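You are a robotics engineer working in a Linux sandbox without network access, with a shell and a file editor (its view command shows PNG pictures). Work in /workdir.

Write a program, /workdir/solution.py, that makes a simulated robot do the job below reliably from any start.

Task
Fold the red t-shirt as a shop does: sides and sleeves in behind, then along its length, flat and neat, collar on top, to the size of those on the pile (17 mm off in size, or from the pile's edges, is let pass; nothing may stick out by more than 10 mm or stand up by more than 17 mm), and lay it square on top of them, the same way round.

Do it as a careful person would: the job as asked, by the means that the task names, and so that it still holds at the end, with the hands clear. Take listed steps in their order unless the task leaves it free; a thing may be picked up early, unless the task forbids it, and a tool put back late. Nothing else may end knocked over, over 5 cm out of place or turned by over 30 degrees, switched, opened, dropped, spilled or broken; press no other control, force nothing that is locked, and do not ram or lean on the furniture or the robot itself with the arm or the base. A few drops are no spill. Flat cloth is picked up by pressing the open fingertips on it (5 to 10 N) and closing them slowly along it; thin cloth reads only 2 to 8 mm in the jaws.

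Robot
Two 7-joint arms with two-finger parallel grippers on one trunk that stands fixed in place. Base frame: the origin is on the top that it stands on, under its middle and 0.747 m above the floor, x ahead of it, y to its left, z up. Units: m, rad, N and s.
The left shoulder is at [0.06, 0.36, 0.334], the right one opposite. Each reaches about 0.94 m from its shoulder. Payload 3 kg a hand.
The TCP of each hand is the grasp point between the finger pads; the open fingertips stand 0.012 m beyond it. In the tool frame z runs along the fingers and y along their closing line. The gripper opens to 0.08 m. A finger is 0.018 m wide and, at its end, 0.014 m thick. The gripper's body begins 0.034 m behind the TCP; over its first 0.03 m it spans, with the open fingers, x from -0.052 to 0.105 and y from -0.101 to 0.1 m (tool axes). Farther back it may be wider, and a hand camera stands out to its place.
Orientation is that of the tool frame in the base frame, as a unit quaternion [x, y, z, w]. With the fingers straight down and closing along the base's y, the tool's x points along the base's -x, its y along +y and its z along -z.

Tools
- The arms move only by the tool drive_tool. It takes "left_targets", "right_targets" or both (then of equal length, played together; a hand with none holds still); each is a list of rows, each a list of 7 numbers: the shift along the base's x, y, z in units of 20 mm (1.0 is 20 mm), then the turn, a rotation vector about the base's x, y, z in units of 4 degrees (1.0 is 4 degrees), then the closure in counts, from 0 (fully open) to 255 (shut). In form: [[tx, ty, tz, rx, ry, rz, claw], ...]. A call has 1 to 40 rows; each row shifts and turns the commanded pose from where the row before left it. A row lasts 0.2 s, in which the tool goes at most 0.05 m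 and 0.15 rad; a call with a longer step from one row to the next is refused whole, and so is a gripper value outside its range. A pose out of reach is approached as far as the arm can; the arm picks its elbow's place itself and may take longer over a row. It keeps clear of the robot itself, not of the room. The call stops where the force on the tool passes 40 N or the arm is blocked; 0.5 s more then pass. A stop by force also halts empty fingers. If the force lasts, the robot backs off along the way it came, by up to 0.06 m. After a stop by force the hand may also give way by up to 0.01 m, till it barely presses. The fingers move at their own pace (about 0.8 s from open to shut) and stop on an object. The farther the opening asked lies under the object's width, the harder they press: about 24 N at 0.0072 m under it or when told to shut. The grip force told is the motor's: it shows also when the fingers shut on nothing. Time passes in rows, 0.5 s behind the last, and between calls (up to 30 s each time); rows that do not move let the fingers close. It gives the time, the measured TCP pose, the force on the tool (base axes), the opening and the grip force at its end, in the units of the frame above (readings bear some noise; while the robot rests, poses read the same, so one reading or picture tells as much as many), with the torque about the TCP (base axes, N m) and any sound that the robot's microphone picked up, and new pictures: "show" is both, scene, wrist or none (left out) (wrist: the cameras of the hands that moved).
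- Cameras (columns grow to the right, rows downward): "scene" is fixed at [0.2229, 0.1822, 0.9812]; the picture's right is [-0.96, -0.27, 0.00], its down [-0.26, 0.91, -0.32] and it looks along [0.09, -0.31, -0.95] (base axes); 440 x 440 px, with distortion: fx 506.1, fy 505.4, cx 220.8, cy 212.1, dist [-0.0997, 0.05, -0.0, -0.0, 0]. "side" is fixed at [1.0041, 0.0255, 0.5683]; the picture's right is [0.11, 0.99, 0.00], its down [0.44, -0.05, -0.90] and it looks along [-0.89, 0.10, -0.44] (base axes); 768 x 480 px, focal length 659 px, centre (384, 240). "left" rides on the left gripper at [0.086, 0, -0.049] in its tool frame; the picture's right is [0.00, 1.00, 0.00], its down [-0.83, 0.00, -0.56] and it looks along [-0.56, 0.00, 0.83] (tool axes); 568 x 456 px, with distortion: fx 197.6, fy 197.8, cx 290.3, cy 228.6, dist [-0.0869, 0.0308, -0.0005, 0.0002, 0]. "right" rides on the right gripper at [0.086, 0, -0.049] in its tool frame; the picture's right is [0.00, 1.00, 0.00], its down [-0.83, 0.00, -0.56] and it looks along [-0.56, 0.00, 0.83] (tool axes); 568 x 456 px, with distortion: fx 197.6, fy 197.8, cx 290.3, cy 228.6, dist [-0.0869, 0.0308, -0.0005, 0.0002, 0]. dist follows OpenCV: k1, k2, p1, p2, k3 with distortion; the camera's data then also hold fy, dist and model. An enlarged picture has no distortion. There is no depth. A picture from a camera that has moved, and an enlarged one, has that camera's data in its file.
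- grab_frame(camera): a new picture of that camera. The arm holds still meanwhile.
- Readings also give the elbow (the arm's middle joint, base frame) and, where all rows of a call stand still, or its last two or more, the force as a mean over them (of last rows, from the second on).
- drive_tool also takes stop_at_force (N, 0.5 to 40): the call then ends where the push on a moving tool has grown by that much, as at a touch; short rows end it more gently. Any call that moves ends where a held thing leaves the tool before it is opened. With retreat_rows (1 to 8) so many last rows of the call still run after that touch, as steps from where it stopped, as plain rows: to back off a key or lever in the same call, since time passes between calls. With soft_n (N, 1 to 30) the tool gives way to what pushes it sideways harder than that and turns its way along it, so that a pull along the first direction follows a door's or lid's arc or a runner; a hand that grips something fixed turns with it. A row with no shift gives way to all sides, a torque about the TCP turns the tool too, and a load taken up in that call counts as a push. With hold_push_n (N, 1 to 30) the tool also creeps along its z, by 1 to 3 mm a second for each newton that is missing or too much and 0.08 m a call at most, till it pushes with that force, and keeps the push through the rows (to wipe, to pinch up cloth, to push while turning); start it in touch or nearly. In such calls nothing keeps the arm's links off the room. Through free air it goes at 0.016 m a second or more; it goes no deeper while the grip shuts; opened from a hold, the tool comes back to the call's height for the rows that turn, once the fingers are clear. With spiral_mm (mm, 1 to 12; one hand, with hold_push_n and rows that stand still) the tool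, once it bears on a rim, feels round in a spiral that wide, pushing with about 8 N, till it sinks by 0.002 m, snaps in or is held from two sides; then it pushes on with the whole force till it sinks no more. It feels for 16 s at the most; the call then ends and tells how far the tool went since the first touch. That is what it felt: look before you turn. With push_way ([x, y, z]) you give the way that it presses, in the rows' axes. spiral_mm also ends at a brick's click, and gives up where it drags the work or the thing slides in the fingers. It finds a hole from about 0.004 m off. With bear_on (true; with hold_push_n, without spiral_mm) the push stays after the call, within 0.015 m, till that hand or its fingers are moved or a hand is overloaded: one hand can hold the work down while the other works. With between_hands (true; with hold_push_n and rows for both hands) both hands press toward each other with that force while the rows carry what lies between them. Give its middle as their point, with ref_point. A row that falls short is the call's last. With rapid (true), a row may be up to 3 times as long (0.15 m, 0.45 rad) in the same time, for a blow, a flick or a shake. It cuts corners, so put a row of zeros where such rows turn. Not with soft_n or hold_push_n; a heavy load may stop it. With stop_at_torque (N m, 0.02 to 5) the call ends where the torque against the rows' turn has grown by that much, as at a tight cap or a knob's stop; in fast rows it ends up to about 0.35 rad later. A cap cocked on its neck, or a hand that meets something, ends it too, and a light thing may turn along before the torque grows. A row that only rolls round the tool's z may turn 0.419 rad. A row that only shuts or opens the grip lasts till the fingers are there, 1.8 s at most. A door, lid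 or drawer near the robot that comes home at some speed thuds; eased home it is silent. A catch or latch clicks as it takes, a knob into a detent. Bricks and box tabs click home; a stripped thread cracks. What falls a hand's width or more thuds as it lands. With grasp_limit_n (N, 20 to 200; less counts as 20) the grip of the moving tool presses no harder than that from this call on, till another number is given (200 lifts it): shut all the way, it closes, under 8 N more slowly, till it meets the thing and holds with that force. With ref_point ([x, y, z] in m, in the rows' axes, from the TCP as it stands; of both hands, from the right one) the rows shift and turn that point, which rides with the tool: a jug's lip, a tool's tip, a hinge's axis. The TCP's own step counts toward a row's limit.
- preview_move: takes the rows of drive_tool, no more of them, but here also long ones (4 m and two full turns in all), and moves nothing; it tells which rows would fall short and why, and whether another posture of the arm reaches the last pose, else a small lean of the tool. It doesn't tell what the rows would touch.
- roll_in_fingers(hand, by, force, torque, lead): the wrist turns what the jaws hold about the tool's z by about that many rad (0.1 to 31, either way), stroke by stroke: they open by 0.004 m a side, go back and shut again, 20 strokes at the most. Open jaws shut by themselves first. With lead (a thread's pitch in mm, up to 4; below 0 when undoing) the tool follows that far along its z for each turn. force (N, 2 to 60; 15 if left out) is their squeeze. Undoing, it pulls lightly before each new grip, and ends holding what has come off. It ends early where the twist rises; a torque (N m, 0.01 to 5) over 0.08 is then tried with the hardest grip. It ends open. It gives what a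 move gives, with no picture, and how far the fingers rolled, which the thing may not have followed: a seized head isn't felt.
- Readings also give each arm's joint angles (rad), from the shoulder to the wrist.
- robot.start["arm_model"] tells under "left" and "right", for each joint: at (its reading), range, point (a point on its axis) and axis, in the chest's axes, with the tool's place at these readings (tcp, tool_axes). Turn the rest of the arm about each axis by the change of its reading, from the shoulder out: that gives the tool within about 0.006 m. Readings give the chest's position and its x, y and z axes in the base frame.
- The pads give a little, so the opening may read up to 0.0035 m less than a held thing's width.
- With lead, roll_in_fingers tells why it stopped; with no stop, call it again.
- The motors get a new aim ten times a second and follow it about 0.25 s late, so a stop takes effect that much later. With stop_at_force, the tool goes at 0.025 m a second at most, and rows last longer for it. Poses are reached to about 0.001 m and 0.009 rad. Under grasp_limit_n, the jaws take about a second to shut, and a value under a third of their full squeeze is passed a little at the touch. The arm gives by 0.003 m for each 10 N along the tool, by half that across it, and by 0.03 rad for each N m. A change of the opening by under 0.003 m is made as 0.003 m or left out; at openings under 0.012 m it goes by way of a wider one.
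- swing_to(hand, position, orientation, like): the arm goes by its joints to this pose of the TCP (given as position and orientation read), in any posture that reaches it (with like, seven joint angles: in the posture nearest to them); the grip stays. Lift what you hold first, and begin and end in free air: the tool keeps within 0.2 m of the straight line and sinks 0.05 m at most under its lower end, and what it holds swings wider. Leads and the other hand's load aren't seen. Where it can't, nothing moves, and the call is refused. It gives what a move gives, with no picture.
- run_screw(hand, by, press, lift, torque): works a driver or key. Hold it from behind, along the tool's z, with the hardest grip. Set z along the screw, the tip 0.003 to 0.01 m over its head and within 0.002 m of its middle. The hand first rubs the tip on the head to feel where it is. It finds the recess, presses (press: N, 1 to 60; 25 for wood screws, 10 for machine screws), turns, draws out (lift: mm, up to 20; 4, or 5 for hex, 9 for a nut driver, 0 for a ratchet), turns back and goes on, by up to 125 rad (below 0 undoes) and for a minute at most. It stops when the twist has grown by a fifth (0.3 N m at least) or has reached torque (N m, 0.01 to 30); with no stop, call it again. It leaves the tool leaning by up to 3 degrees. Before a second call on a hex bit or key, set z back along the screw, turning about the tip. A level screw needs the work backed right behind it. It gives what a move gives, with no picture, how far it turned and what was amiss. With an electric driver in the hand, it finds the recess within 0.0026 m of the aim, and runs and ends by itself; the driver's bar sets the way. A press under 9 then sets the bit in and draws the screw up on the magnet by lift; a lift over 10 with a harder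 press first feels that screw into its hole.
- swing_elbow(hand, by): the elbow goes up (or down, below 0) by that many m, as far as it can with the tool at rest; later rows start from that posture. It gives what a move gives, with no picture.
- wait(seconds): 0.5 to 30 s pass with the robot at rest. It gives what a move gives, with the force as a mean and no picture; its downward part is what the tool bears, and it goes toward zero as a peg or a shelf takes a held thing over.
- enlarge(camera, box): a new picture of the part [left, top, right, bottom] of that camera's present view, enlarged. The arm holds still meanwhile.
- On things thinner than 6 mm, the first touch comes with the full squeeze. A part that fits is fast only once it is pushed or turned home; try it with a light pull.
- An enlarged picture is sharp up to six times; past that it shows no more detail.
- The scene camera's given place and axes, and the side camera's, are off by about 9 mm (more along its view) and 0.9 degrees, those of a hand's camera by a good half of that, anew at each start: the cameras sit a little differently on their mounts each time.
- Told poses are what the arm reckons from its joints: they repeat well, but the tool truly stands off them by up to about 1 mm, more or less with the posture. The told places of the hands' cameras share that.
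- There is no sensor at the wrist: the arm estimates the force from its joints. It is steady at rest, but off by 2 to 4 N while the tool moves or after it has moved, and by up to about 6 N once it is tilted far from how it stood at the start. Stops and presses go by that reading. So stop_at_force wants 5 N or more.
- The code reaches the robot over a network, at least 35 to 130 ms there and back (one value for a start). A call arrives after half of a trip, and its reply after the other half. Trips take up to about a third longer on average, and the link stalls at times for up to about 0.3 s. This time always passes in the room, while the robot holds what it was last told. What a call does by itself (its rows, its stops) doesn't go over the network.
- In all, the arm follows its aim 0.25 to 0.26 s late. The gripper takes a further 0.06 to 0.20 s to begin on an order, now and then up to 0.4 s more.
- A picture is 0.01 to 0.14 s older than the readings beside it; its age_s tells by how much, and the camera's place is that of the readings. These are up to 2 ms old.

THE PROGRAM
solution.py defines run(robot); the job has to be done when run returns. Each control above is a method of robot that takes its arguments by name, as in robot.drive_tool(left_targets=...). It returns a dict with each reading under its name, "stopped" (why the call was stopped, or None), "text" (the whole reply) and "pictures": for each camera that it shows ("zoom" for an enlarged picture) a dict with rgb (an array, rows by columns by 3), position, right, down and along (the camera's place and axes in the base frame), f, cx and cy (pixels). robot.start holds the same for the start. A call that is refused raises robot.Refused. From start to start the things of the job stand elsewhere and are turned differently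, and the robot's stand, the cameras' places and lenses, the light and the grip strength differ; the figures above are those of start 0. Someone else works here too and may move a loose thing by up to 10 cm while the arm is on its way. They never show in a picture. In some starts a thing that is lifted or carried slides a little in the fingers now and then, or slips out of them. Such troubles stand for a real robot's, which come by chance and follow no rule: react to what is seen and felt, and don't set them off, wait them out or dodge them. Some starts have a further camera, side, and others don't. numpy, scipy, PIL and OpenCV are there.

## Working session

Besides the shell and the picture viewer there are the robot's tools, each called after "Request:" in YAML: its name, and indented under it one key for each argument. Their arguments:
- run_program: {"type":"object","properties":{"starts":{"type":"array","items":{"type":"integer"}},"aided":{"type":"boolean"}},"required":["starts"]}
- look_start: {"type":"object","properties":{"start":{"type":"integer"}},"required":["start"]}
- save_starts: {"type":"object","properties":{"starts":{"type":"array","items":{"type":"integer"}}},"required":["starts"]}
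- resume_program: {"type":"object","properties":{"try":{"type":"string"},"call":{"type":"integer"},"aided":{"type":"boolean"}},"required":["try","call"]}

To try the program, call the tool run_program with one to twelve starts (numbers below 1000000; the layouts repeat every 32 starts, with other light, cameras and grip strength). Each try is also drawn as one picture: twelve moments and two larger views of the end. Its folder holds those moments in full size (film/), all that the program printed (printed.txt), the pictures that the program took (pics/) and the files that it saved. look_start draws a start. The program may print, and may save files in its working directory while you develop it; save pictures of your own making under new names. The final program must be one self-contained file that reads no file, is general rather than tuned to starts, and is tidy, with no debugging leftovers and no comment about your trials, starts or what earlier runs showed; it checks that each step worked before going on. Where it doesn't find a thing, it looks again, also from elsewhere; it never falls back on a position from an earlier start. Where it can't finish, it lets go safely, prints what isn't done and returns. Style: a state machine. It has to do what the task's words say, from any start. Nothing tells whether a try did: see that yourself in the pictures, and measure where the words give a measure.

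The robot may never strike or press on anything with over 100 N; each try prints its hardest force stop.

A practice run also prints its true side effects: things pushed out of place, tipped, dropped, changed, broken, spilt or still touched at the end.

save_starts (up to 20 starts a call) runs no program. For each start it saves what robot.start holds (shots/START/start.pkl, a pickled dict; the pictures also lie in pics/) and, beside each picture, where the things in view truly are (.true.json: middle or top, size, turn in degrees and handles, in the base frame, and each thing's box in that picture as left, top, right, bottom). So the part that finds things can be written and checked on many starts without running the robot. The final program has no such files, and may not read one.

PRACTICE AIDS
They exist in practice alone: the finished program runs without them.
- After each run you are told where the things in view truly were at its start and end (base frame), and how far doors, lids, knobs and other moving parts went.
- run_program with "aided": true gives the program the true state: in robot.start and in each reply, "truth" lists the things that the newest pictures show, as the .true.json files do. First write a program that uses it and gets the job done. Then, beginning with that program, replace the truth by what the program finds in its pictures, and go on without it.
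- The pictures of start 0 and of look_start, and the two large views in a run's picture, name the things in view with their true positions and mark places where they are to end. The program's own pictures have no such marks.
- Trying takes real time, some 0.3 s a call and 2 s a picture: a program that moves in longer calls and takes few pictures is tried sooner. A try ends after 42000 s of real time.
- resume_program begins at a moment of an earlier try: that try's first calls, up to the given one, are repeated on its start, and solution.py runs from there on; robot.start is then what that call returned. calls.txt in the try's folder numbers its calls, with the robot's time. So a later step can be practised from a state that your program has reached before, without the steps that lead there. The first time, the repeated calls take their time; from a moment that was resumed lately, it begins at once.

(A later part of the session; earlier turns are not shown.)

View /workdir/v/a.png

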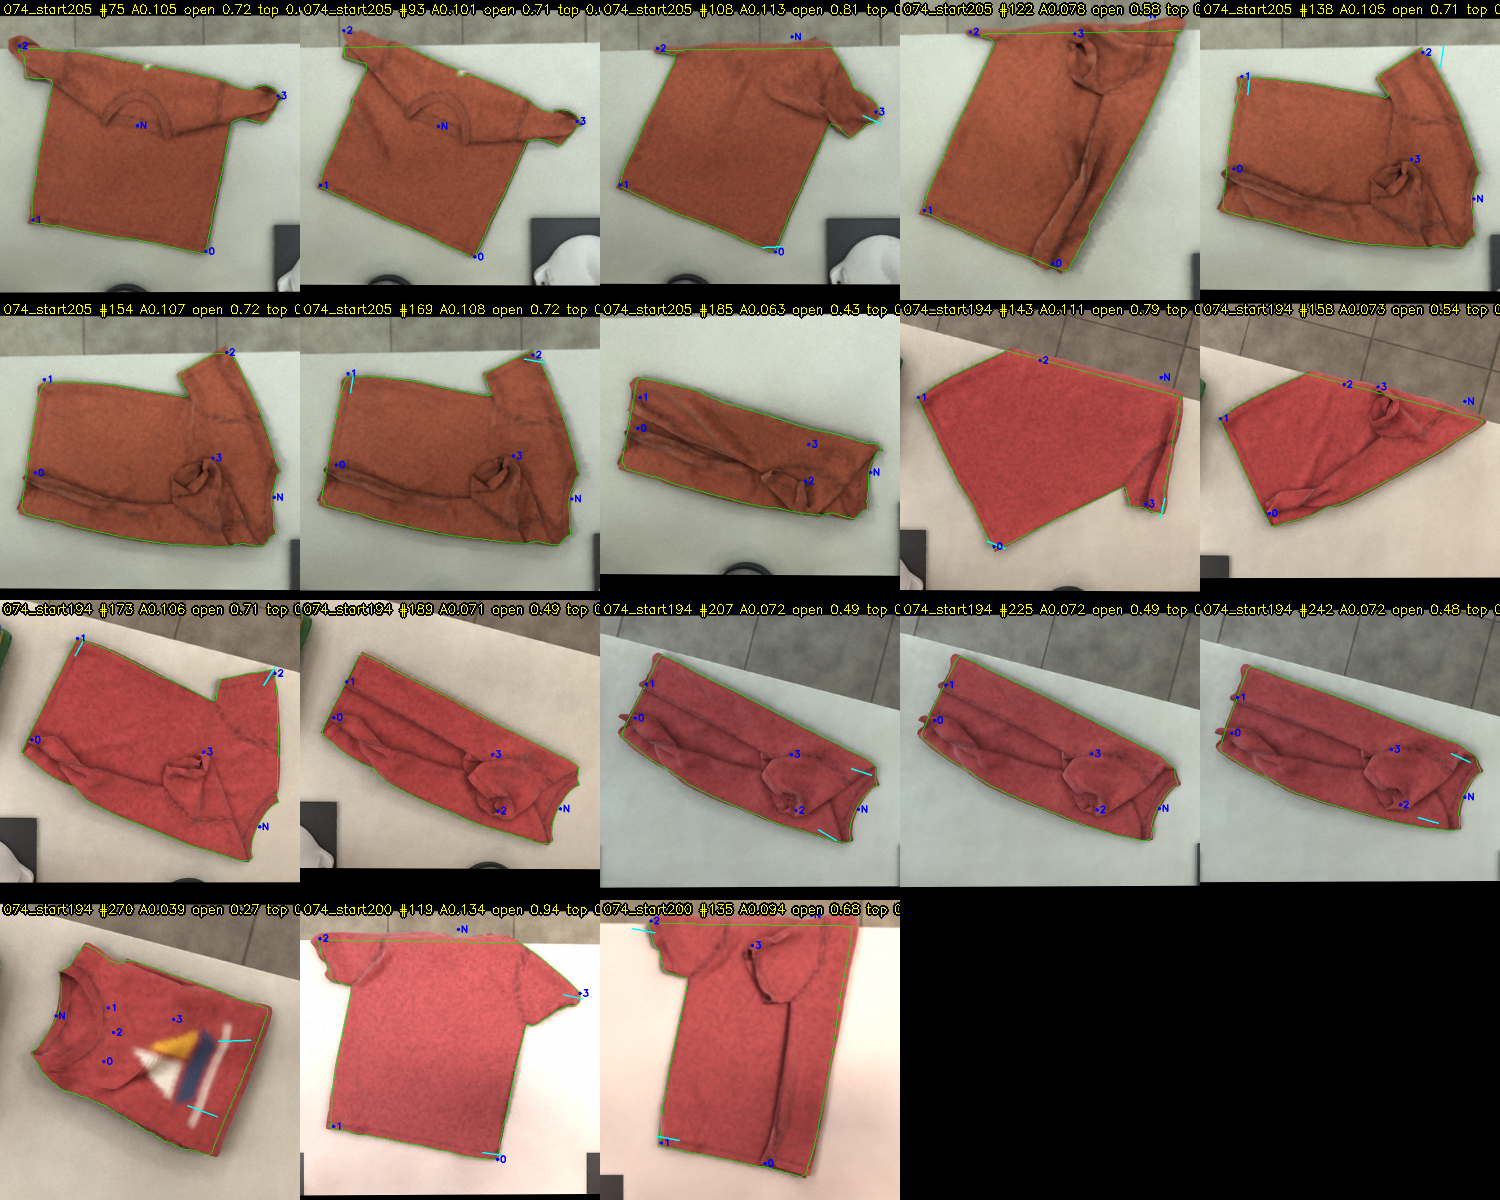

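```bash
mkdir -p /tmp/w; cd /workdir/dev; wc -l m*.py; cat m50_job.py
```

```text
    66 m00_head.py
   457 m10_motion.py
   130 m20_camera.py
   304 m30_sight.py
   507 m40_hands.py
   639 m50_job.py
    12 map1.py
    10 mk.py
    13 mkl.py
  2138 total


# ----------------------------------------------------------------------------------------------
# The job, as a state machine: each state does one step and gives the state that follows.
# ----------------------------------------------------------------------------------------------

# The size to fold to: the shirt loses some length and gains some width on its way to the pile.
FOLDED, THICKNESS, TOLERANCE = np.array([0.235, 0.179]), 0.021, 0.017
WIDTH, SIDE_DRIFT, LENGTH_DRIFT = FOLDED[1] - 0.009, 0.008, -0.003
# The middle of the room that the spread shirt takes, and its radius.
WORK_MIDDLE, WORK_RADIUS = np.array([0.3, 0.0]), 0.26
PILE_SHIFTS = Grid((-0.26, -0.46), (0.33, 0.47), 0.02).xy.reshape(-1, 2).round(3)
# How far a hand shifts sideways between the pictures that give a height.
STEREO = (-0.05, 0.05, 0.0)
MOST_STEPS, MOST_TROUBLES, MOST_PATS = 300, 20, 12


def cheapest(choices, cost, enough):
    """The lowest cost and its choice; the search ends at one that is low enough."""
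    best = (math.inf, None)
    for choice in choices:
        best = min(best, (cost(choice), choice), key=lambda pair: pair[0])
        if best[0] < enough:
            break
    return best


class Fold:
    """A fold in the shirt's own axes.

    Each span is a place to pinch and the place to lay it on. The fingers close along one heading, and let go at this height.
    """

    def __init__(self, spans, closing, height, price=0.0):
        self.spans, self.closing, self.height, self.price = spans, closing, height, price
        self.crease = spans.mean(axis=1)
        if closing:
            self.crease[:, 0] = 0.0, SHOULDER


class Job:
    def __init__(self, robot):
        self.bench = Bench(robot)
        self.body = self.bench.body
        self.outline = self.frame = self.goal = self.home = self.shift = None
        self.released, self.edges, self.creases = {}, {}, {}
        self.stroked, self.bumps = [], []
        self.slides = self.pats = 0
        self.gauged = self.ridged = False
        self.resume = self.survey
        self.undone = "the t-shirt is not folded"

    def run(self):
        state, troubles = self.resume, 0
        for _ in range(MOST_STEPS):
            try:
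                state = state()
            except Trouble as trouble:
                print(f"{state.__name__}: {trouble}")
                troubles += 1
                if isinstance(trouble, Lost) or troubles == MOST_TROUBLES:
                    break
                if isinstance(trouble, Untidy):
                    self.resume, self.undone = self.make_room, "the t-shirt is not folded"
                state = self.recover
            if state is None:
                return
        self.give_up()

    def recover(self):
        self.bench.let_go()
        return self.resume

    def give_up(self):
        try:
            self.bench.let_go()
            if self.home is not None:
                self.return_pile()
        except Trouble as trouble:
            print(f"clearing up: {trouble}")
        print(f"Not done: {self.undone}.")

    # Getting to know the place

    def survey(self):
        """Finds the table's edge and the pile from high up."""
        bench, body = self.bench, self.body
        balls = np.vstack([body.arms[h].balls(np.array(body.robot.start[h + "_joint angles"])) for h in HANDS])
        for view in WIDE_VIEWS:
            bench.view(*view)
            pictures = [bench.picture(h) for h in HANDS]
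            if view is WIDE_VIEWS[0]:
                table = bench.table = Table(pictures, body.table)
                # The room beyond the edge counts as free only where the arms stood in it at the start.
                open_ahead = (np.tile(BALL_RADII, 2) - table.inset(balls)).max() > 0.03
                behind = max(-table.normal @ arm.foot for arm in body.arms.values())
                body.walls = [(table.normal, table.far + (0.35 if open_ahead else 0.0)), (-table.normal, behind + 0.28)]
            try:
                bench.set_pile(Pile(pictures, bench.table))
            except Trouble:
                continue
            bench.table.settle_sides(bench.pile.frame.place(packet_pattern()))
            self.resume = self.make_room if self.gauged else self.gauge
            return self.resume
        raise Lost("the pile is not in sight")

    def gauge(self):
        """Touches a bare spot of the table with each hand, and sets its camera right by the fingertips."""
        bench, body = self.bench, self.body
        cloth = bench.look(0.02).points[::40]
        ring = [[*(0.1 * direction(a)), 0] for a in range(0, 360, 45)]
        heights = []
        for hand in HANDS:
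            def price(origins, _):
                gaps = np.linalg.norm(origins[:, None] - cloth, axis=2).min(axis=1)
                return excess(0.12 - gaps) + 10 * np.linalg.norm(origins - [0.4, 0.1 * SIDE[hand]], axis=1)

            spot = bench.sites([0], ring, {hand: [[0, 0, 0]]}, price, 1)[0].origin
            plan = body.plan([{hand: [Way(at(spot, HOVER), heading(spot - body.arms[hand].foot), give=(30, 10, 0), claw=0),
                                      Way(at(spot, 0.012)), Way(at(spot, -0.025), speed=0.006), Way(at(spot, HOVER))]}])
            bench.begin(plan)
            bench.check(body.move(part(plan.ways, 0, 2)))
            self.place_camera(hand)
            if not body.move(part(plan.ways, 2, 3), stop_at_force=6):
                raise Trouble("the table top was not felt")
            heights.append(body.tip(hand)[2] - tip_rise(body.now[hand].pose[4]))
            bench.check(body.move(part(plan.ways, 3)))
            bench.rest()
        body.table = bench.table.height = float(np.mean(heights))
        return self.align_cameras

    def place_camera(self, hand):
        pose = self.body.measured(hand)
        around = pose[:3] + np.array([[x, y, 0] for x in (-0.03, 0.025) for y in (-0.07, 0.07)]) @ rotation(pose).T
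        self.bench.camera_shifts[hand] += camera_shift(self.bench.enlarged(hand, self.bench.picture(hand), around), pose)

    def align_cameras(self):
        """Turns each hand about its camera, and sets the camera's axes right so that its pictures agree."""
        bench, body = self.bench, self.body
        self.resume, self.gauged = self.survey, True
        shots = {h: [(bench.picture(h), body.measured(h))] for h in HANDS}
        for yaw, pitch in ((-40, 18), (0, -15), (40, 18)):
            turned = rotation([0, 0, 0, yaw, pitch, 0])
            bench.check(body.move({h: [Way(picture.position + turned @ ((pose[:3] - picture.position) @ rotation(pose)),
                                           yaw, pitch, give=EXACT)] for h, ((picture, pose), *_) in shots.items()}))
            for hand in HANDS:
                shots[hand].append((bench.picture(hand), body.measured(hand)))
        bench.camera_turns = {h: camera_turn(*zip(*shots[h]), bench.table.height) for h in HANDS}
        return self.survey

    def make_room(self):
        """Draws the pile aside if it stands where the shirt has to be spread."""
        bench, pile = self.bench, self.bench.pile
        self.resume = self.make_room
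        if pile.beside(WORK_MIDDLE) > WORK_RADIUS:
            return self.inspect
        outline = bench.look()
        outline = outline if pile.beside(outline.middle) > 0.03 else None
        hand = bench.nearest_first(pile.middle)[0]
        prices, bends = bench.routes(PILE_SHIFTS, outline)
        prices += (excess(WORK_RADIUS + 0.07 - pile.beside(WORK_MIDDLE - PILE_SHIFTS))
                   + 3 * bench.awkward(hand, pile.middle + PILE_SHIFTS, pile.top)
                   + excess(0.13 - bench.table.inset(pile.middle + PILE_SHIFTS)))
        self.shift_pile(PILE_SHIFTS[prices.argmin()], 0.025, outline)
        return self.inspect

    def shift_pile(self, shift, thickness, cloth=None):
        """Draws the pile along and looks where it has got to."""
        bench = self.bench
        self.home = bench.pile.middle if self.home is None else self.home
        bench.drag(shift, thickness, cloth)
        seen, = bench.look_at_pile(is_blue if cloth else is_red_or_blue)
        if seen.area < 0.02:
            raise Trouble("the pile is not in sight")
        off = seen.middle - bench.pile.middle
        bench.set_pile(bench.pile.moved(off))
        if norm(off) > 0.03:
            raise Trouble("the pile has not come all the way")

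    # Spreading the shirt out

    def inspect(self):
        """Looks at the unfolded shirt and chooses the next step."""
        self.resume, self.edges = self.inspect, {}
        outline = self.outline = self.bench.look()
        if self.bench.pile.beside(outline.points).min() < -0.02:
            return self.gather
        self.frame = outline.hem()
        if self.frame is not None:
            self.released = {hand: self.frame.place(SLEEVE_TIP * [1, SIDE[hand]]) for hand in HANDS}
            whole, flaps = outline.refine(self.frame, pattern()), self.flaps()
            places = whole.place(mirrored([[0.15, 0.13, 0], [0.31, 0.18, 0], [0.35, 0.15, 0], [0.39, 0.06, 0]])[:, :2])
            # The print is on the chest. On a flap that lies over the back it shows only in part, or nearer to the hem.
            if outline.printed > (0.0026 if 0 in flaps else 0.0015) and self.frame.own(outline.print_points)[:, 0].mean() > 0.222:
                return self.turn_round
            # A collar that two strokes have not brought out lies underneath.
            if flaps and (0 in flaps or self.flap_width(0) < 0.06):
                return self.smooth
            if ((outline.depth(places) > 0) | ~outline.shows(places)).all() and whole.scale.min() > 0.92:
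                self.frame = Frame(whole.origin, whole.angle)
                return self.fold_side
        return self.spread if self.far_corners() else self.draw_out

    def lowest_corners(self):
        """The corners that hung down while two hands held the shirt, the lowest one first."""
        hull = self.outline.hull()
        drops = (hull - self.released["right"]) @ perp(self.released["left"] - self.released["right"])
        return hull[np.argsort(-drops)[:max(1, np.sum(drops > 0.6 * drops.max()))]]

    def far_corners(self):
        """The two corners farthest apart, the left one first, but not the same two again; None if they are too close."""
        hull, again = self.outline.hull(), len(self.released) == 2
        pair = max(itertools.product(self.lowest_corners() if again else hull, hull), key=lambda p: norm(p[0] - p[1]))
        left, right = sorted(pair, key=lambda corner: -corner[1])
        return (left, right) if norm(left - right) > (0.36 if again else 0.41) and left[1] > right[1] + 0.1 else None

    def lead_corner(self):
        """The corner to draw the shirt out by, and the hand for it: the one that hung lowest, if the shirt has hung."""
        if len(self.released) == 1:
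            (hand, place), = self.released.items()
            return self.outline.farthest(place), OTHER[hand]
        if len(self.released) == 2:
            corner = self.lowest_corners()[0]
            return corner, self.bench.nearest_first(corner)[0]
        return self.outline.farthest(self.outline.middle), "right"

    def handle(self, plan, thickness):
        """Pinches, carries and lets go as planned."""
        ways = self.bench.pinch(plan, self.outline, thickness)
        self.released = {}
        self.bench.carry(ways)

    def shake_out(self, plan):
        self.handle(plan, 0.008)
        self.released = {hand: ways[-3].tip[:2] for hand, ways in plan.ways.items()}
        self.stroked, self.slides = [], 0
        return self.inspect

    def farther(self, place):
        """How much farther from the edge to pinch near this place, for the pinches that failed there."""
        return 0.005 * self.bench.misses(place)

    def corner_grip(self, corner, inset, turn, play, opening):
        """A grip on a corner, clear of the table's edge, with the fingers closing so many degrees off the way that it points."""
        table, farther = self.bench.table, self.farther(corner)
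        place, outward = self.outline.tip(corner, inset + farther)
        return Grip(place - max(0, 0.016 + farther - table.inset(place)) * table.normal, outward + turn, play, opening + farther)

    def gather(self):
        """Brings the shirt to the free part of the table as a heap."""
        bench, floor = self.bench, self.bench.table.height
        level, lift = floor, 0.06 if bench.pile.beside(self.outline.points).min() > 0 else 0.35
        if bench.pile.beside(self.outline.points).max() < 0.09:
            self.outline, level = *bench.look_at_pile(is_red), bench.pile.top
        outline = self.outline
        inner = outline.points[outline.depth(outline.points) > 0.5 * outline.depths[outline.mask].max()][::10]
        places = {h: inner[np.argmin(bench.awkward(h, inner, level) - 30 * outline.depth(inner)
                                     + excess(0.04 - bench.table.inset(inner)))] for h in HANDS}
        hand = min(HANDS, key=lambda h: bench.awkward(h, places[h], level) - SIDE[h] * places[h][1])
        place, goal = places[hand], bench.open_place(hand)
        bench.stand_aside(OTHER[hand])
        self.handle(self.body.plan(bench.pinching(
            {hand: bench.easy_grip(hand, place, 0.05)},
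            {hand: [Way(at(place, level + lift)), Way(at(goal, level + lift), give=FREE), Way(at(goal, floor + 0.04))]},
            level)), 0.03)
        return self.inspect

    def draw_out(self):
        """Lifts the shirt by one corner and lays it down at full length, which shows the corner opposite."""
        return self.draw(*self.lead_corner())

    def turn_round(self):
        """Draws the shirt out with its sides changed over, so that it comes to lie on its other face next time."""
        own = self.frame.own(self.outline.points)
        return self.draw(self.outline.points[np.argmax(own[:, 1] + 0.1 * own[:, 0])], "right")

    def draw(self, corner, hand):
        bench, level = self.bench, self.bench.table.height
        grip = self.corner_grip(corner, 0.012, 90, 12, 0.032)
        if bench.awkward(hand, grip.place, 0) + bench.crowded(grip.place, 0.01) > 6:
            return self.gather
        bench.stand_aside(OTHER[hand])
        cloth = mirrored([[0, 0.07, 0], [0.12, 0.11, 0.02], [0.3, 0.1, 0.03], [0.52, 0.02, 0]])
        hands = {hand: [[-0.03, 0, 0.53], [0.45, 0, 0.07], [0.52, 0, 0]], OTHER[hand]: [[0, 0, 0]]}
        across = 90 * SIDE[hand]
        options = []
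        for site in bench.sites(across + np.arange(-45, 46, 5), cloth, hands, lambda origins, angle: (
                ((angle - across) / 30) ** 2 + 0.1 * excess(-SIDE[hand] * origins[:, 1] - 0.22)
                + 10 * np.linalg.norm(origins + 0.26 * direction(angle) - [0.33, 0], axis=1)), 4):
< truncated lines 301-380 >
...(self.shape()), 0.015).mean() < 0.5:
            raise Untidy("the t-shirt has lost its shape")
        for side, wanted in self.edges.items():
            edge = outline.edge(frame, 1, side, 0.02, 0.39)
            self.creases[side] = np.poly1d(np.polyfit(*edge.T, 1) if len(edge) > 25 else [wanted])
            if (np.abs(edge[:, 1] - wanted) > 0.025).any():
                raise Untidy("a side fold is not straight")
        if self.flaps():
            return self.smooth
        return self.fold_side if len(self.edges) < 2 else self.fold_length

    def side_folds(self, own):
        """The side folds to choose from, for a shirt with these places of its own. The nearer the hem, the better."""
        folds = []
        for side, along in itertools.product([s for s in (1, -1) if s not in self.edges], (0.0, 0.03, 0.06)):
            half, sleeve, spans = own * [1, side], SLEEVE_TIP, []
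            if self.outline.shows(self.frame.place([SLEEVE_TIP * [1, side]]))[0]:
                sleeve = half[np.argmax(half[:, 1] - 0.3 * np.abs(half[:, 0] - SLEEVE_TIP[0]))]
            hem = half[np.argmax(half[:, 1] - np.abs(half[:, 0] - along))]
            for corner, inset in ((hem, [0.012, -0.009]), (sleeve, [-0.003, -0.012])):
                place = corner + inset + np.sign(inset) * self.farther(self.frame.place(corner * [1, side]))
                crease = side * self.creases[-side](place[0]) + WIDTH if self.edges else WIDTH / 2
                spans.append([place, [place[0], 2 * (crease + SIDE_DRIFT) - place[1]]])
            folds.append(Fold(np.array(spans) * [1, side], 90, 0.014, 1.3 * excess(along)))
        return folds

    def fold_side(self):
        """Folds a side in over the back, sleeve and all."""
        self.resume = self.check_folds
        fold = self.make_fold(self.side_folds(self.frame.own(self.outline.points)))
        if fold is None:
            return self.slide
        side = int(np.sign(fold.spans[0, 0, 1]))
        self.edges[side] = fold.spans[..., 1].mean() - side * SIDE_DRIFT
        return self.check_folds

    def fold_length(self):
        """Folds the upper half back over the lower one, so that the collar comes to lie on top."""
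        own = self.frame.own(self.outline.points)
        middle = (self.creases[1] + self.creases[-1]) / 2
        shoulders = []
        for side in (1, -1):
            place = np.array([SHOULDER, self.creases[side](SHOULDER) - side * 0.017])
            farther = self.farther(self.frame.place(place))
            if self.outline.shows(self.frame.place([place + [0.01, 0]]))[0]:
                place[0] = own[np.abs(own[:, 1] - place[1]) < 0.002, 0].max()
            shoulders.append(place - [0.027 + farther, 0])
        crease, spans = LENGTH - FOLDED[0], []
        for along, across in shoulders:
            landing = 2 * (crease + LENGTH_DRIFT) - along
            spans.append([[along, across], [landing, across + middle(landing) - middle(along)]])
        if self.make_fold([Fold(np.array(spans), 0, 0.022)]) is None:
            return self.slide
        self.frame = Frame(self.frame.place([crease, middle(crease)]), self.frame.angle + 180)
        self.shift = None
        return self.measure_pile

    def fold_price(self, fold, site, shifts=0.0):
        """A rough price for a fold with the shirt lying in this frame, or shifted from there."""
        bench, spans, prices = self.bench, site.place(fold.spans) + shifts, []
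        for left, right in itertools.permutations(np.moveaxis(spans, -3, 0)):
            prices.append(bench.awkward("left", left, 0) + bench.awkward("right", right, 0)
                          + 0.05 * excess(right[..., 1] - left[..., 1] + 0.15 - 0.6 * np.linalg.norm(left - right, axis=-1)))
        grips, ends = spans[..., 0, :], site.place([fold.crease]) + shifts
        return (fold.price + np.min(np.sum(prices, axis=-1), axis=0) + excess(-0.01 - bench.table.inset(ends)).sum(axis=(-1, -2))
                + 4 * excess(0.03 - bench.table.inset(grips), 0.09 - grips[..., 0]).sum(axis=-1))

    def fold_options(self, folds, site):
        """The most promising of these folds with the shirt lying in this frame, and the ways to make it."""
        fold = min(folds, key=lambda f: self.fold_price(f, site))
        spans = site.place(fold.spans)
        on_table = self.bench.table.inset(spans[:, 0]).min() > 0.012
        return fold, self.bench.folding(spans, site.angle + fold.closing, fold.height) if on_table else []

    def fold_cost(self, folds, site):
        fold, options = self.fold_options(folds, site)
        return fold.price + self.bench.cost(options, 25)

    def fold_site(self, folds, hands=None, first=lambda site: 0.0):
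        """The cost of one of these folds where the shirt would lie best for it, and its frame there.

        hands and first give the places and the cost of a move that comes before the fold.
        """
        bench, frame, cloth = self.bench, self.frame, self.shape()[::10]
        middle, loose = cloth.mean(axis=0), np.isin(np.sign(cloth[:, 1]), list(self.edges), invert=True)

        def price(origins, angle):
            turn = Frame((0, 0), angle)
            hanging = np.maximum(0, -bench.table.inset(origins[:, None] + turn.place(cloth))).mean(axis=1)
            shifts = origins + turn.place(middle) - frame.place(middle)
            halfway = Frame(frame.place(middle), (angle + frame.angle) / 2).place(cloth - middle) + shifts[:, None] / 2
            return (np.min([self.fold_price(fold, turn, origins[:, None, None]) for fold in folds], axis=0)
                    + ((angle - frame.angle) / (40 if self.edges else 20)) ** 2 + 500 * hanging + 30 * excess(hanging - 0.025)
                    + 0.02 * excess(np.linalg.norm(shifts, axis=1)) + 0.3 * bench.crowded(halfway, -0.01, 0.15).sum(axis=1))

        turns = np.arange(-108, 109, 6) if self.edges else np.arange(-60, 61, 5)
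        return cheapest(bench.sites(frame.angle + turns, np.c_[cloth, 0.3 * loose], hands or {}, price, 10),
                        lambda site: max(self.fold_cost(folds, site), first(site)), 35)

    def make_fold(self, folds):
        """Makes one of these folds and gives it. Where there is no room, gives None and sets the goal to slide the shirt to."""
        here = self.fold_cost(folds, self.frame)
        if here > 50 and self.slides < 4:
            there, self.goal = self.fold_site(folds)
            if there < 0.6 * here:
                return None
        if here == math.inf:
            raise Untidy("there is no room to fold the t-shirt where it lies")
        fold, options = self.fold_options(folds, self.frame)
        self.handle(self.body.plan(options, 25), 0.002 if len(self.edges) < 2 else 0.006)
        self.slides, self.stroked = 0, list(set(self.stroked))
        return fold

    def slide(self):
        """Slides the flat shirt toward where there is room for the next step."""
        bench = self.bench
        places = self.frame.own(self.outline.grid.xy[::16, ::16].reshape(-1, 2))
        places = places[(self.outline.depth(self.frame.place(places)) > 0.025) & (places[:, 0] < 0.38)]
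        middle = places.mean(axis=0)
        goals = [self.frame.toward(self.goal, share, middle) for share in (1.0, 0.6, 0.35)]
        goal = cheapest(goals, lambda site: bench.cost(bench.sliding(places, self.frame, site), 20), 60)[1] or self.goal
        bench.push(self.body.plan(bench.sliding(places, self.frame, goal), 20), self.outline, 0.002 + 0.005 * len(self.edges))
        self.frame = goal
        self.slides += 1
        return self.resume

    # Laying the shirt on the pile

    def measure_pile(self):
        """Measures the pile from close above, and finds how far it has to come for both hands to reach over it."""
        bench, pile = self.bench, self.bench.pile
        self.resume = self.measure_pile
        bench.rest()
        pictures = bench.look_down(pile.middle, pile.top, STEREO)
        pile.measure(pictures[-1:], bench.table)
        pile.top += np.median(pile.surface(pictures, -0.03, 0.03)[:, 2]) + ROUNDING / 2
        pile.measure(pictures[-1:], bench.table)
        self.shift = self.pile_shift() if self.shift is None else np.zeros(2)
        return self.check_packet

    def pile_shift(self):
        bench, pile = self.bench, self.bench.pile

        def cost(shift):
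            stand = pile.moved(shift)
            return bench.cost(bench.laying(stand.frame, stand.top + 0.05, stand), pile=stand) + 8 * shift.any()

        prices = bench.routes(PILE_SHIFTS)[0]
        for hand in HANDS:
            across = SIDE[hand] * np.sign(pile.frame.axes[1, 1]) * 0.05
            for along, height in ((0.03, 0.08), (0.225, 0.26)):
                prices += bench.awkward(hand, pile.frame.place([along, across]) + PILE_SHIFTS, height)
        shift = cheapest([np.zeros(2), *scattered(PILE_SHIFTS, prices, 8)], cost, 30)[1]
        return np.zeros(2) if shift is None else shift

    def check_packet(self):
        """Measures the folded shirt on the table and chooses what has to be moved before it can go on the pile."""
        bench = self.bench
        self.resume = self.check_packet
        outline = self.outline = bench.look(0.012)
        cloth = packet_pattern(FOLDED)
        fitted = outline.fit(cloth, self.frame.angle + np.arange(-40, 41, 4))
        self.frame = Frame(fitted.origin, fitted.angle)
        longer, wider = np.ptp(self.frame.own(outline.points), axis=0) - FOLDED
        # A collar that stands up makes the shirt look short, and falls flat when it is carried.
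        if not -0.055 < longer < 0.02 or abs(wider) > 0.022 or outline.printed < 0.001:
            raise Untidy("the folded t-shirt has not got the size of the others, with its front on top")
        self.undone = "the folded t-shirt does not lie on the pile"
        stands, cloth = [bench.pile.moved(leg) for leg in (bench.routes(self.shift[None])[1][0], self.shift)], cloth[::10]

        def in_the_way(xy):
            return sum(excess(0.025 - stand.beside(xy)).sum(axis=-1) for stand in stands) * self.shift.any()

        def price(origins, angle):
            return ((wrap(angle - bench.pile.frame.angle) / 25) ** 2
                    + 3 * in_the_way(origins[:, None] + Frame((0, 0), angle).place(cloth))
                    + 20 * np.linalg.norm(origins + 0.11 * direction(angle) - [0.35, 0], axis=1))

        def cost(site):
            if in_the_way(site.place(cloth)) > 4:
                return math.inf
            return bench.cost(bench.laying(site, bench.table.height, stands[1]), 25, stands[1])

        here = cost(self.frame)
        if here > 60 and self.slides < 3:
            grips = {h: [[0.03, SIDE[h] * np.sign(bench.pile.frame.axes[1, 1]) * 0.05, 0]] for h in HANDS}
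            sites = bench.sites(self.frame.angle + np.arange(-70, 71, 5), np.c_[cloth, 0 * cloth[:, 0]], grips, price)
            there, goal = cheapest(sites, cost, 45)
            if there <= 0.7 * here:
                self.goal = goal or sites[0]
                return self.slide
        return self.fetch_pile if self.shift.any() and here < math.inf else self.carry

    def fetch_pile(self):
        """Draws the pile to where both hands reach over it."""
        self.resume = self.measure_pile
        self.shift_pile(self.shift, 0.008, self.outline)
        return self.measure_pile

    def carry(self):
        """Lays the folded shirt on the pile: with both hands, which keeps it flatter, or else with one."""
        bench, level = self.bench, self.bench.table.height
        try:
            plan = self.body.plan(bench.laying(self.frame, level, bench.pile), 25)
        except NoWay:
            hand = bench.nearest_first(bench.pile.middle)[0]
            bench.stand_aside(OTHER[hand])
            plan = self.body.plan(bench.laying(self.frame, level, bench.pile, [hand]))
        ways = bench.pinch(plan, self.outline, 0.012)
        self.resume, self.ridged, self.pats = self.check_pile, len(ways) == 1, 0
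        bench.carry(ways)
        return self.check_pile

    def check_pile(self):
        """Measures how far the shirt stands up, and compares its edges with those of the pile under it."""
        bench, pile = self.bench, self.bench.pile
        self.resume = self.check_pile
        if not self.pats:
            bench.rest()
        pictures = bench.look_down(pile.middle, pile.top, STEREO)
        shirt, both = bench.look_at_pile(is_red, is_red_or_blue, pictures=pictures[-1:])
        if not shirt.area or pile.beside(shirt.points).min() > 0:
            return self.check_packet
        self.outline, beyond = shirt, pile.overhang(shirt.points)
        surface = pile.surface(pictures, 0.0, 0.06)
        surface = surface[shirt.depth(surface[:, :2]) > 0.012] - THICKNESS * UP
        standing = np.percentile(surface[:, 2], 99) if len(surface) else math.inf
        print(f"edges beyond those of the pile: {np.round(1000 * beyond.T).astype(int).tolist()} mm, "
              f"standing up: {1000 * standing:.0f} mm")
        off = max(np.abs(beyond).max(), np.abs(beyond.sum(axis=0)).max(), (pile.overhang(both.points) - beyond).max())
        if off < 2 * TOLERANCE and standing > 0.65 * TOLERANCE and self.pats < MOST_PATS:
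            high = surface[surface[:, 2] > 0.55 * TOLERANCE]
            self.bumps = list(scattered(high[:, :2], -high[:, 2], 4))
            return self.pat
        if max(off, standing) > TOLERANCE:
            raise Untidy("the t-shirt does not lie flat and square on the pile")
        self.undone, self.resume = "the pile is not back in its place", self.finish
        return self.finish

    def pat(self):
        """Presses the bumps flat. A ridge along the front is smoothed instead, by opening the fingers on it."""
        bench = self.bench
        places = bench.pile.frame.place([[0.15, 0], [0.085, 0]]) if self.ridged else self.bumps
        openings = np.arange(0.025, 0.061, 0.007) if self.ridged else [0.02]
        self.ridged, self.pats = False, self.pats + max(len(places), 3)
        for place in places:
            with contextlib.suppress(NoWay):
                plan = self.body.plan(bench.patting(place, openings[0]), 40)
                (hand, tip), = bench.touch(plan, None, 0.012).items()
                bench.check(self.body.move({hand: [Way(tip, claw=claw_for(opening)) for opening in openings]
                                            + plan.ways[hand][1::-1]}))
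        return self.check_pile

    def return_pile(self):
        """Draws the pile back to where it stood."""
        self.bench.rest()
        if norm(self.home - self.bench.pile.middle) > 0.02:
            self.shift_pile(self.home - self.bench.pile.middle, 0.016)
        self.home = None
        return self.finish

    def finish(self):
        if self.home is not None:
            return self.return_pile
        self.bench.rest()
        print("Done: the red t-shirt lies folded on the pile.")
        return None


def run(robot):
    Job(robot).run()
```

```bash
cd /workdir/dev; sed -n 298,384p m50_job.py
```

```text
        except NoWay:
            return self.gather
        return self.shake_out(plan)

    def spread(self):
        """Hangs the shirt between two corners and lays it down away from the robot."""
        bench, level = self.bench, self.bench.table.height
        grips = {h: self.corner_grip(corner, 0.016, 0, 45, 0.036) for h, corner in zip(HANDS, self.far_corners())}
        apart = norm(grips["left"].place - grips["right"].place)
        half = np.clip(0.44, apart + 0.005, apart + 0.06) / 2
        cloth = mirrored([[0, 0.16, 0], [0.15, 0.17, 0], [0.3, 0.22, 0.11]])
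        hands = {h: [[-0.04, SIDE[h] * half, 0.33], [0.28, SIDE[h] * half, 0.02], [0, SIDE[h] * 0.15, 0]] for h in HANDS}
        options = []
        for site in bench.sites(range(-30, 31, 5), cloth, hands, lambda origins, angle: (
                (angle / 15) ** 2 + 20 * np.linalg.norm(origins - [0.16, 0], axis=1)
                + 200 * np.maximum(0, 0.33 - bench.table.inset(origins)))):
            room = min(bench.table.inset(site.place([0, side * half])) for side in (1, -1))
            end = min(0.28, (room - 0.012) / (site.axes[0] @ bench.table.normal))
            path = [(0.12, 0.365, 0.24), (-0.04, 0.365, 0.24), (-0.01, 0.29, 0.14), (end, 0.305 - end, 0.24)]
            ways = {h: [Way(at(site.place([along, SIDE[h] * half]), level + height), give=FREE, speed=speed)
                        for along, height, speed in path] + [Way(at(site.place([end, SIDE[h] * half]), level + 0.02))]
                    for h in HANDS}
            for hand, (first, *_) in ways.items():
                first.spin = wrap(site.angle + 90 * SIDE[hand] - grips[hand].closing)
            options += bench.pinching(grips, ways)
        try:
            plan = self.body.plan(options, 25)
        except NoWay:
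            return self.draw_out
        return self.shake_out(plan)

    def flap_width(self, flap):
        rim, way = FLAPS[flap]
        return np.percentile(self.outline.shortfall(self.frame.place(rim), way @ self.frame.axes), 70)

    def flaps(self):
        """The widths of the flaps that are worth a stroke, by their numbers; that of the collar is 0."""
        widths = {flap: self.flap_width(flap) for flap, (_, way) in enumerate(FLAPS)
                  if self.stroked.count(flap) < 2 and np.sign(way[1]) not in self.edges}
        return {flap: width for flap, width in widths.items() if width > 0.02 + 0.012 * self.stroked.count(flap) * bool(flap)}

    def smooth(self):
        """Slides the shirt to where it can be folded, and strokes open its upper edge, which lands folded over."""
        bench, frame = self.bench, self.frame
        flap, width = max(self.flaps().items(), key=lambda pair: pair[1] - 0.06 * abs(FLAPS[pair[0]][1][1]) ** 0.5)
        if not (self.stroked or self.edges or self.slides):
            hands = {h: [[0.06, 0, 0], [LENGTH + 0.04, 0, 0]] for h in HANDS}
            self.goal = self.fold_site(self.side_folds(pattern()), hands,
                                       lambda site: bench.cost(bench.stroking(site, flap, width), 25))[1] or frame
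            if np.linalg.norm(self.goal.place(HALF_SHIRT) - frame.place(HALF_SHIRT), axis=1).max() > 0.025:
                return self.slide
        try:
            plan = self.body.plan(bench.stroking(frame, flap, width, WIDTH / 2 if self.edges else BODY), 40)
        except NoWay:
            self.stroked.append(flap)
        else:
            bench.push(plan, self.outline, 0.004 + 0.004 * len(self.edges))
        self.stroked.append(flap)
        return self.resume

    # Folding

    def shape(self):
        return pattern(self.edges.get(-1, -1.0), self.edges.get(1, 1.0))

    def check_folds(self):
        """Finds the shirt as it should lie by now, measures its side folds and chooses the next fold."""
        self.resume = self.check_folds
        outline = self.outline = self.bench.look()
        fitted = outline.fit(self.shape(), self.frame.angle + np.arange(-60, 61, 4))
        frame = self.frame = Frame(fitted.origin, fitted.angle)
        if outline.agreement(frame.place(self.shape()), 0.015).mean() < 0.5:
            raise Untidy("the t-shirt has lost its shape")
        for side, wanted in self.edges.items():
            edge = outline.edge(frame, 1, side, 0.02, 0.39)
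            self.creases[side] = np.poly1d(np.polyfit(*edge.T, 1) if len(edge) > 25 else [wanted])
            if (np.abs(edge[:, 1] - wanted) > 0.025).any():
                raise Untidy("a side fold is not straight")
        if self.flaps():
            return self.smooth
        return self.fold_side if len(self.edges) < 2 else self.fold_length

    def side_folds(self, own):
        """The side folds to choose from, for a shirt with these places of its own. The nearer the hem, the better."""
        folds = []
        for side, along in itertools.product([s for s in (1, -1) if s not in self.edges], (0.0, 0.03, 0.06)):
            half, sleeve, spans = own * [1, side], SLEEVE_TIP, []
```

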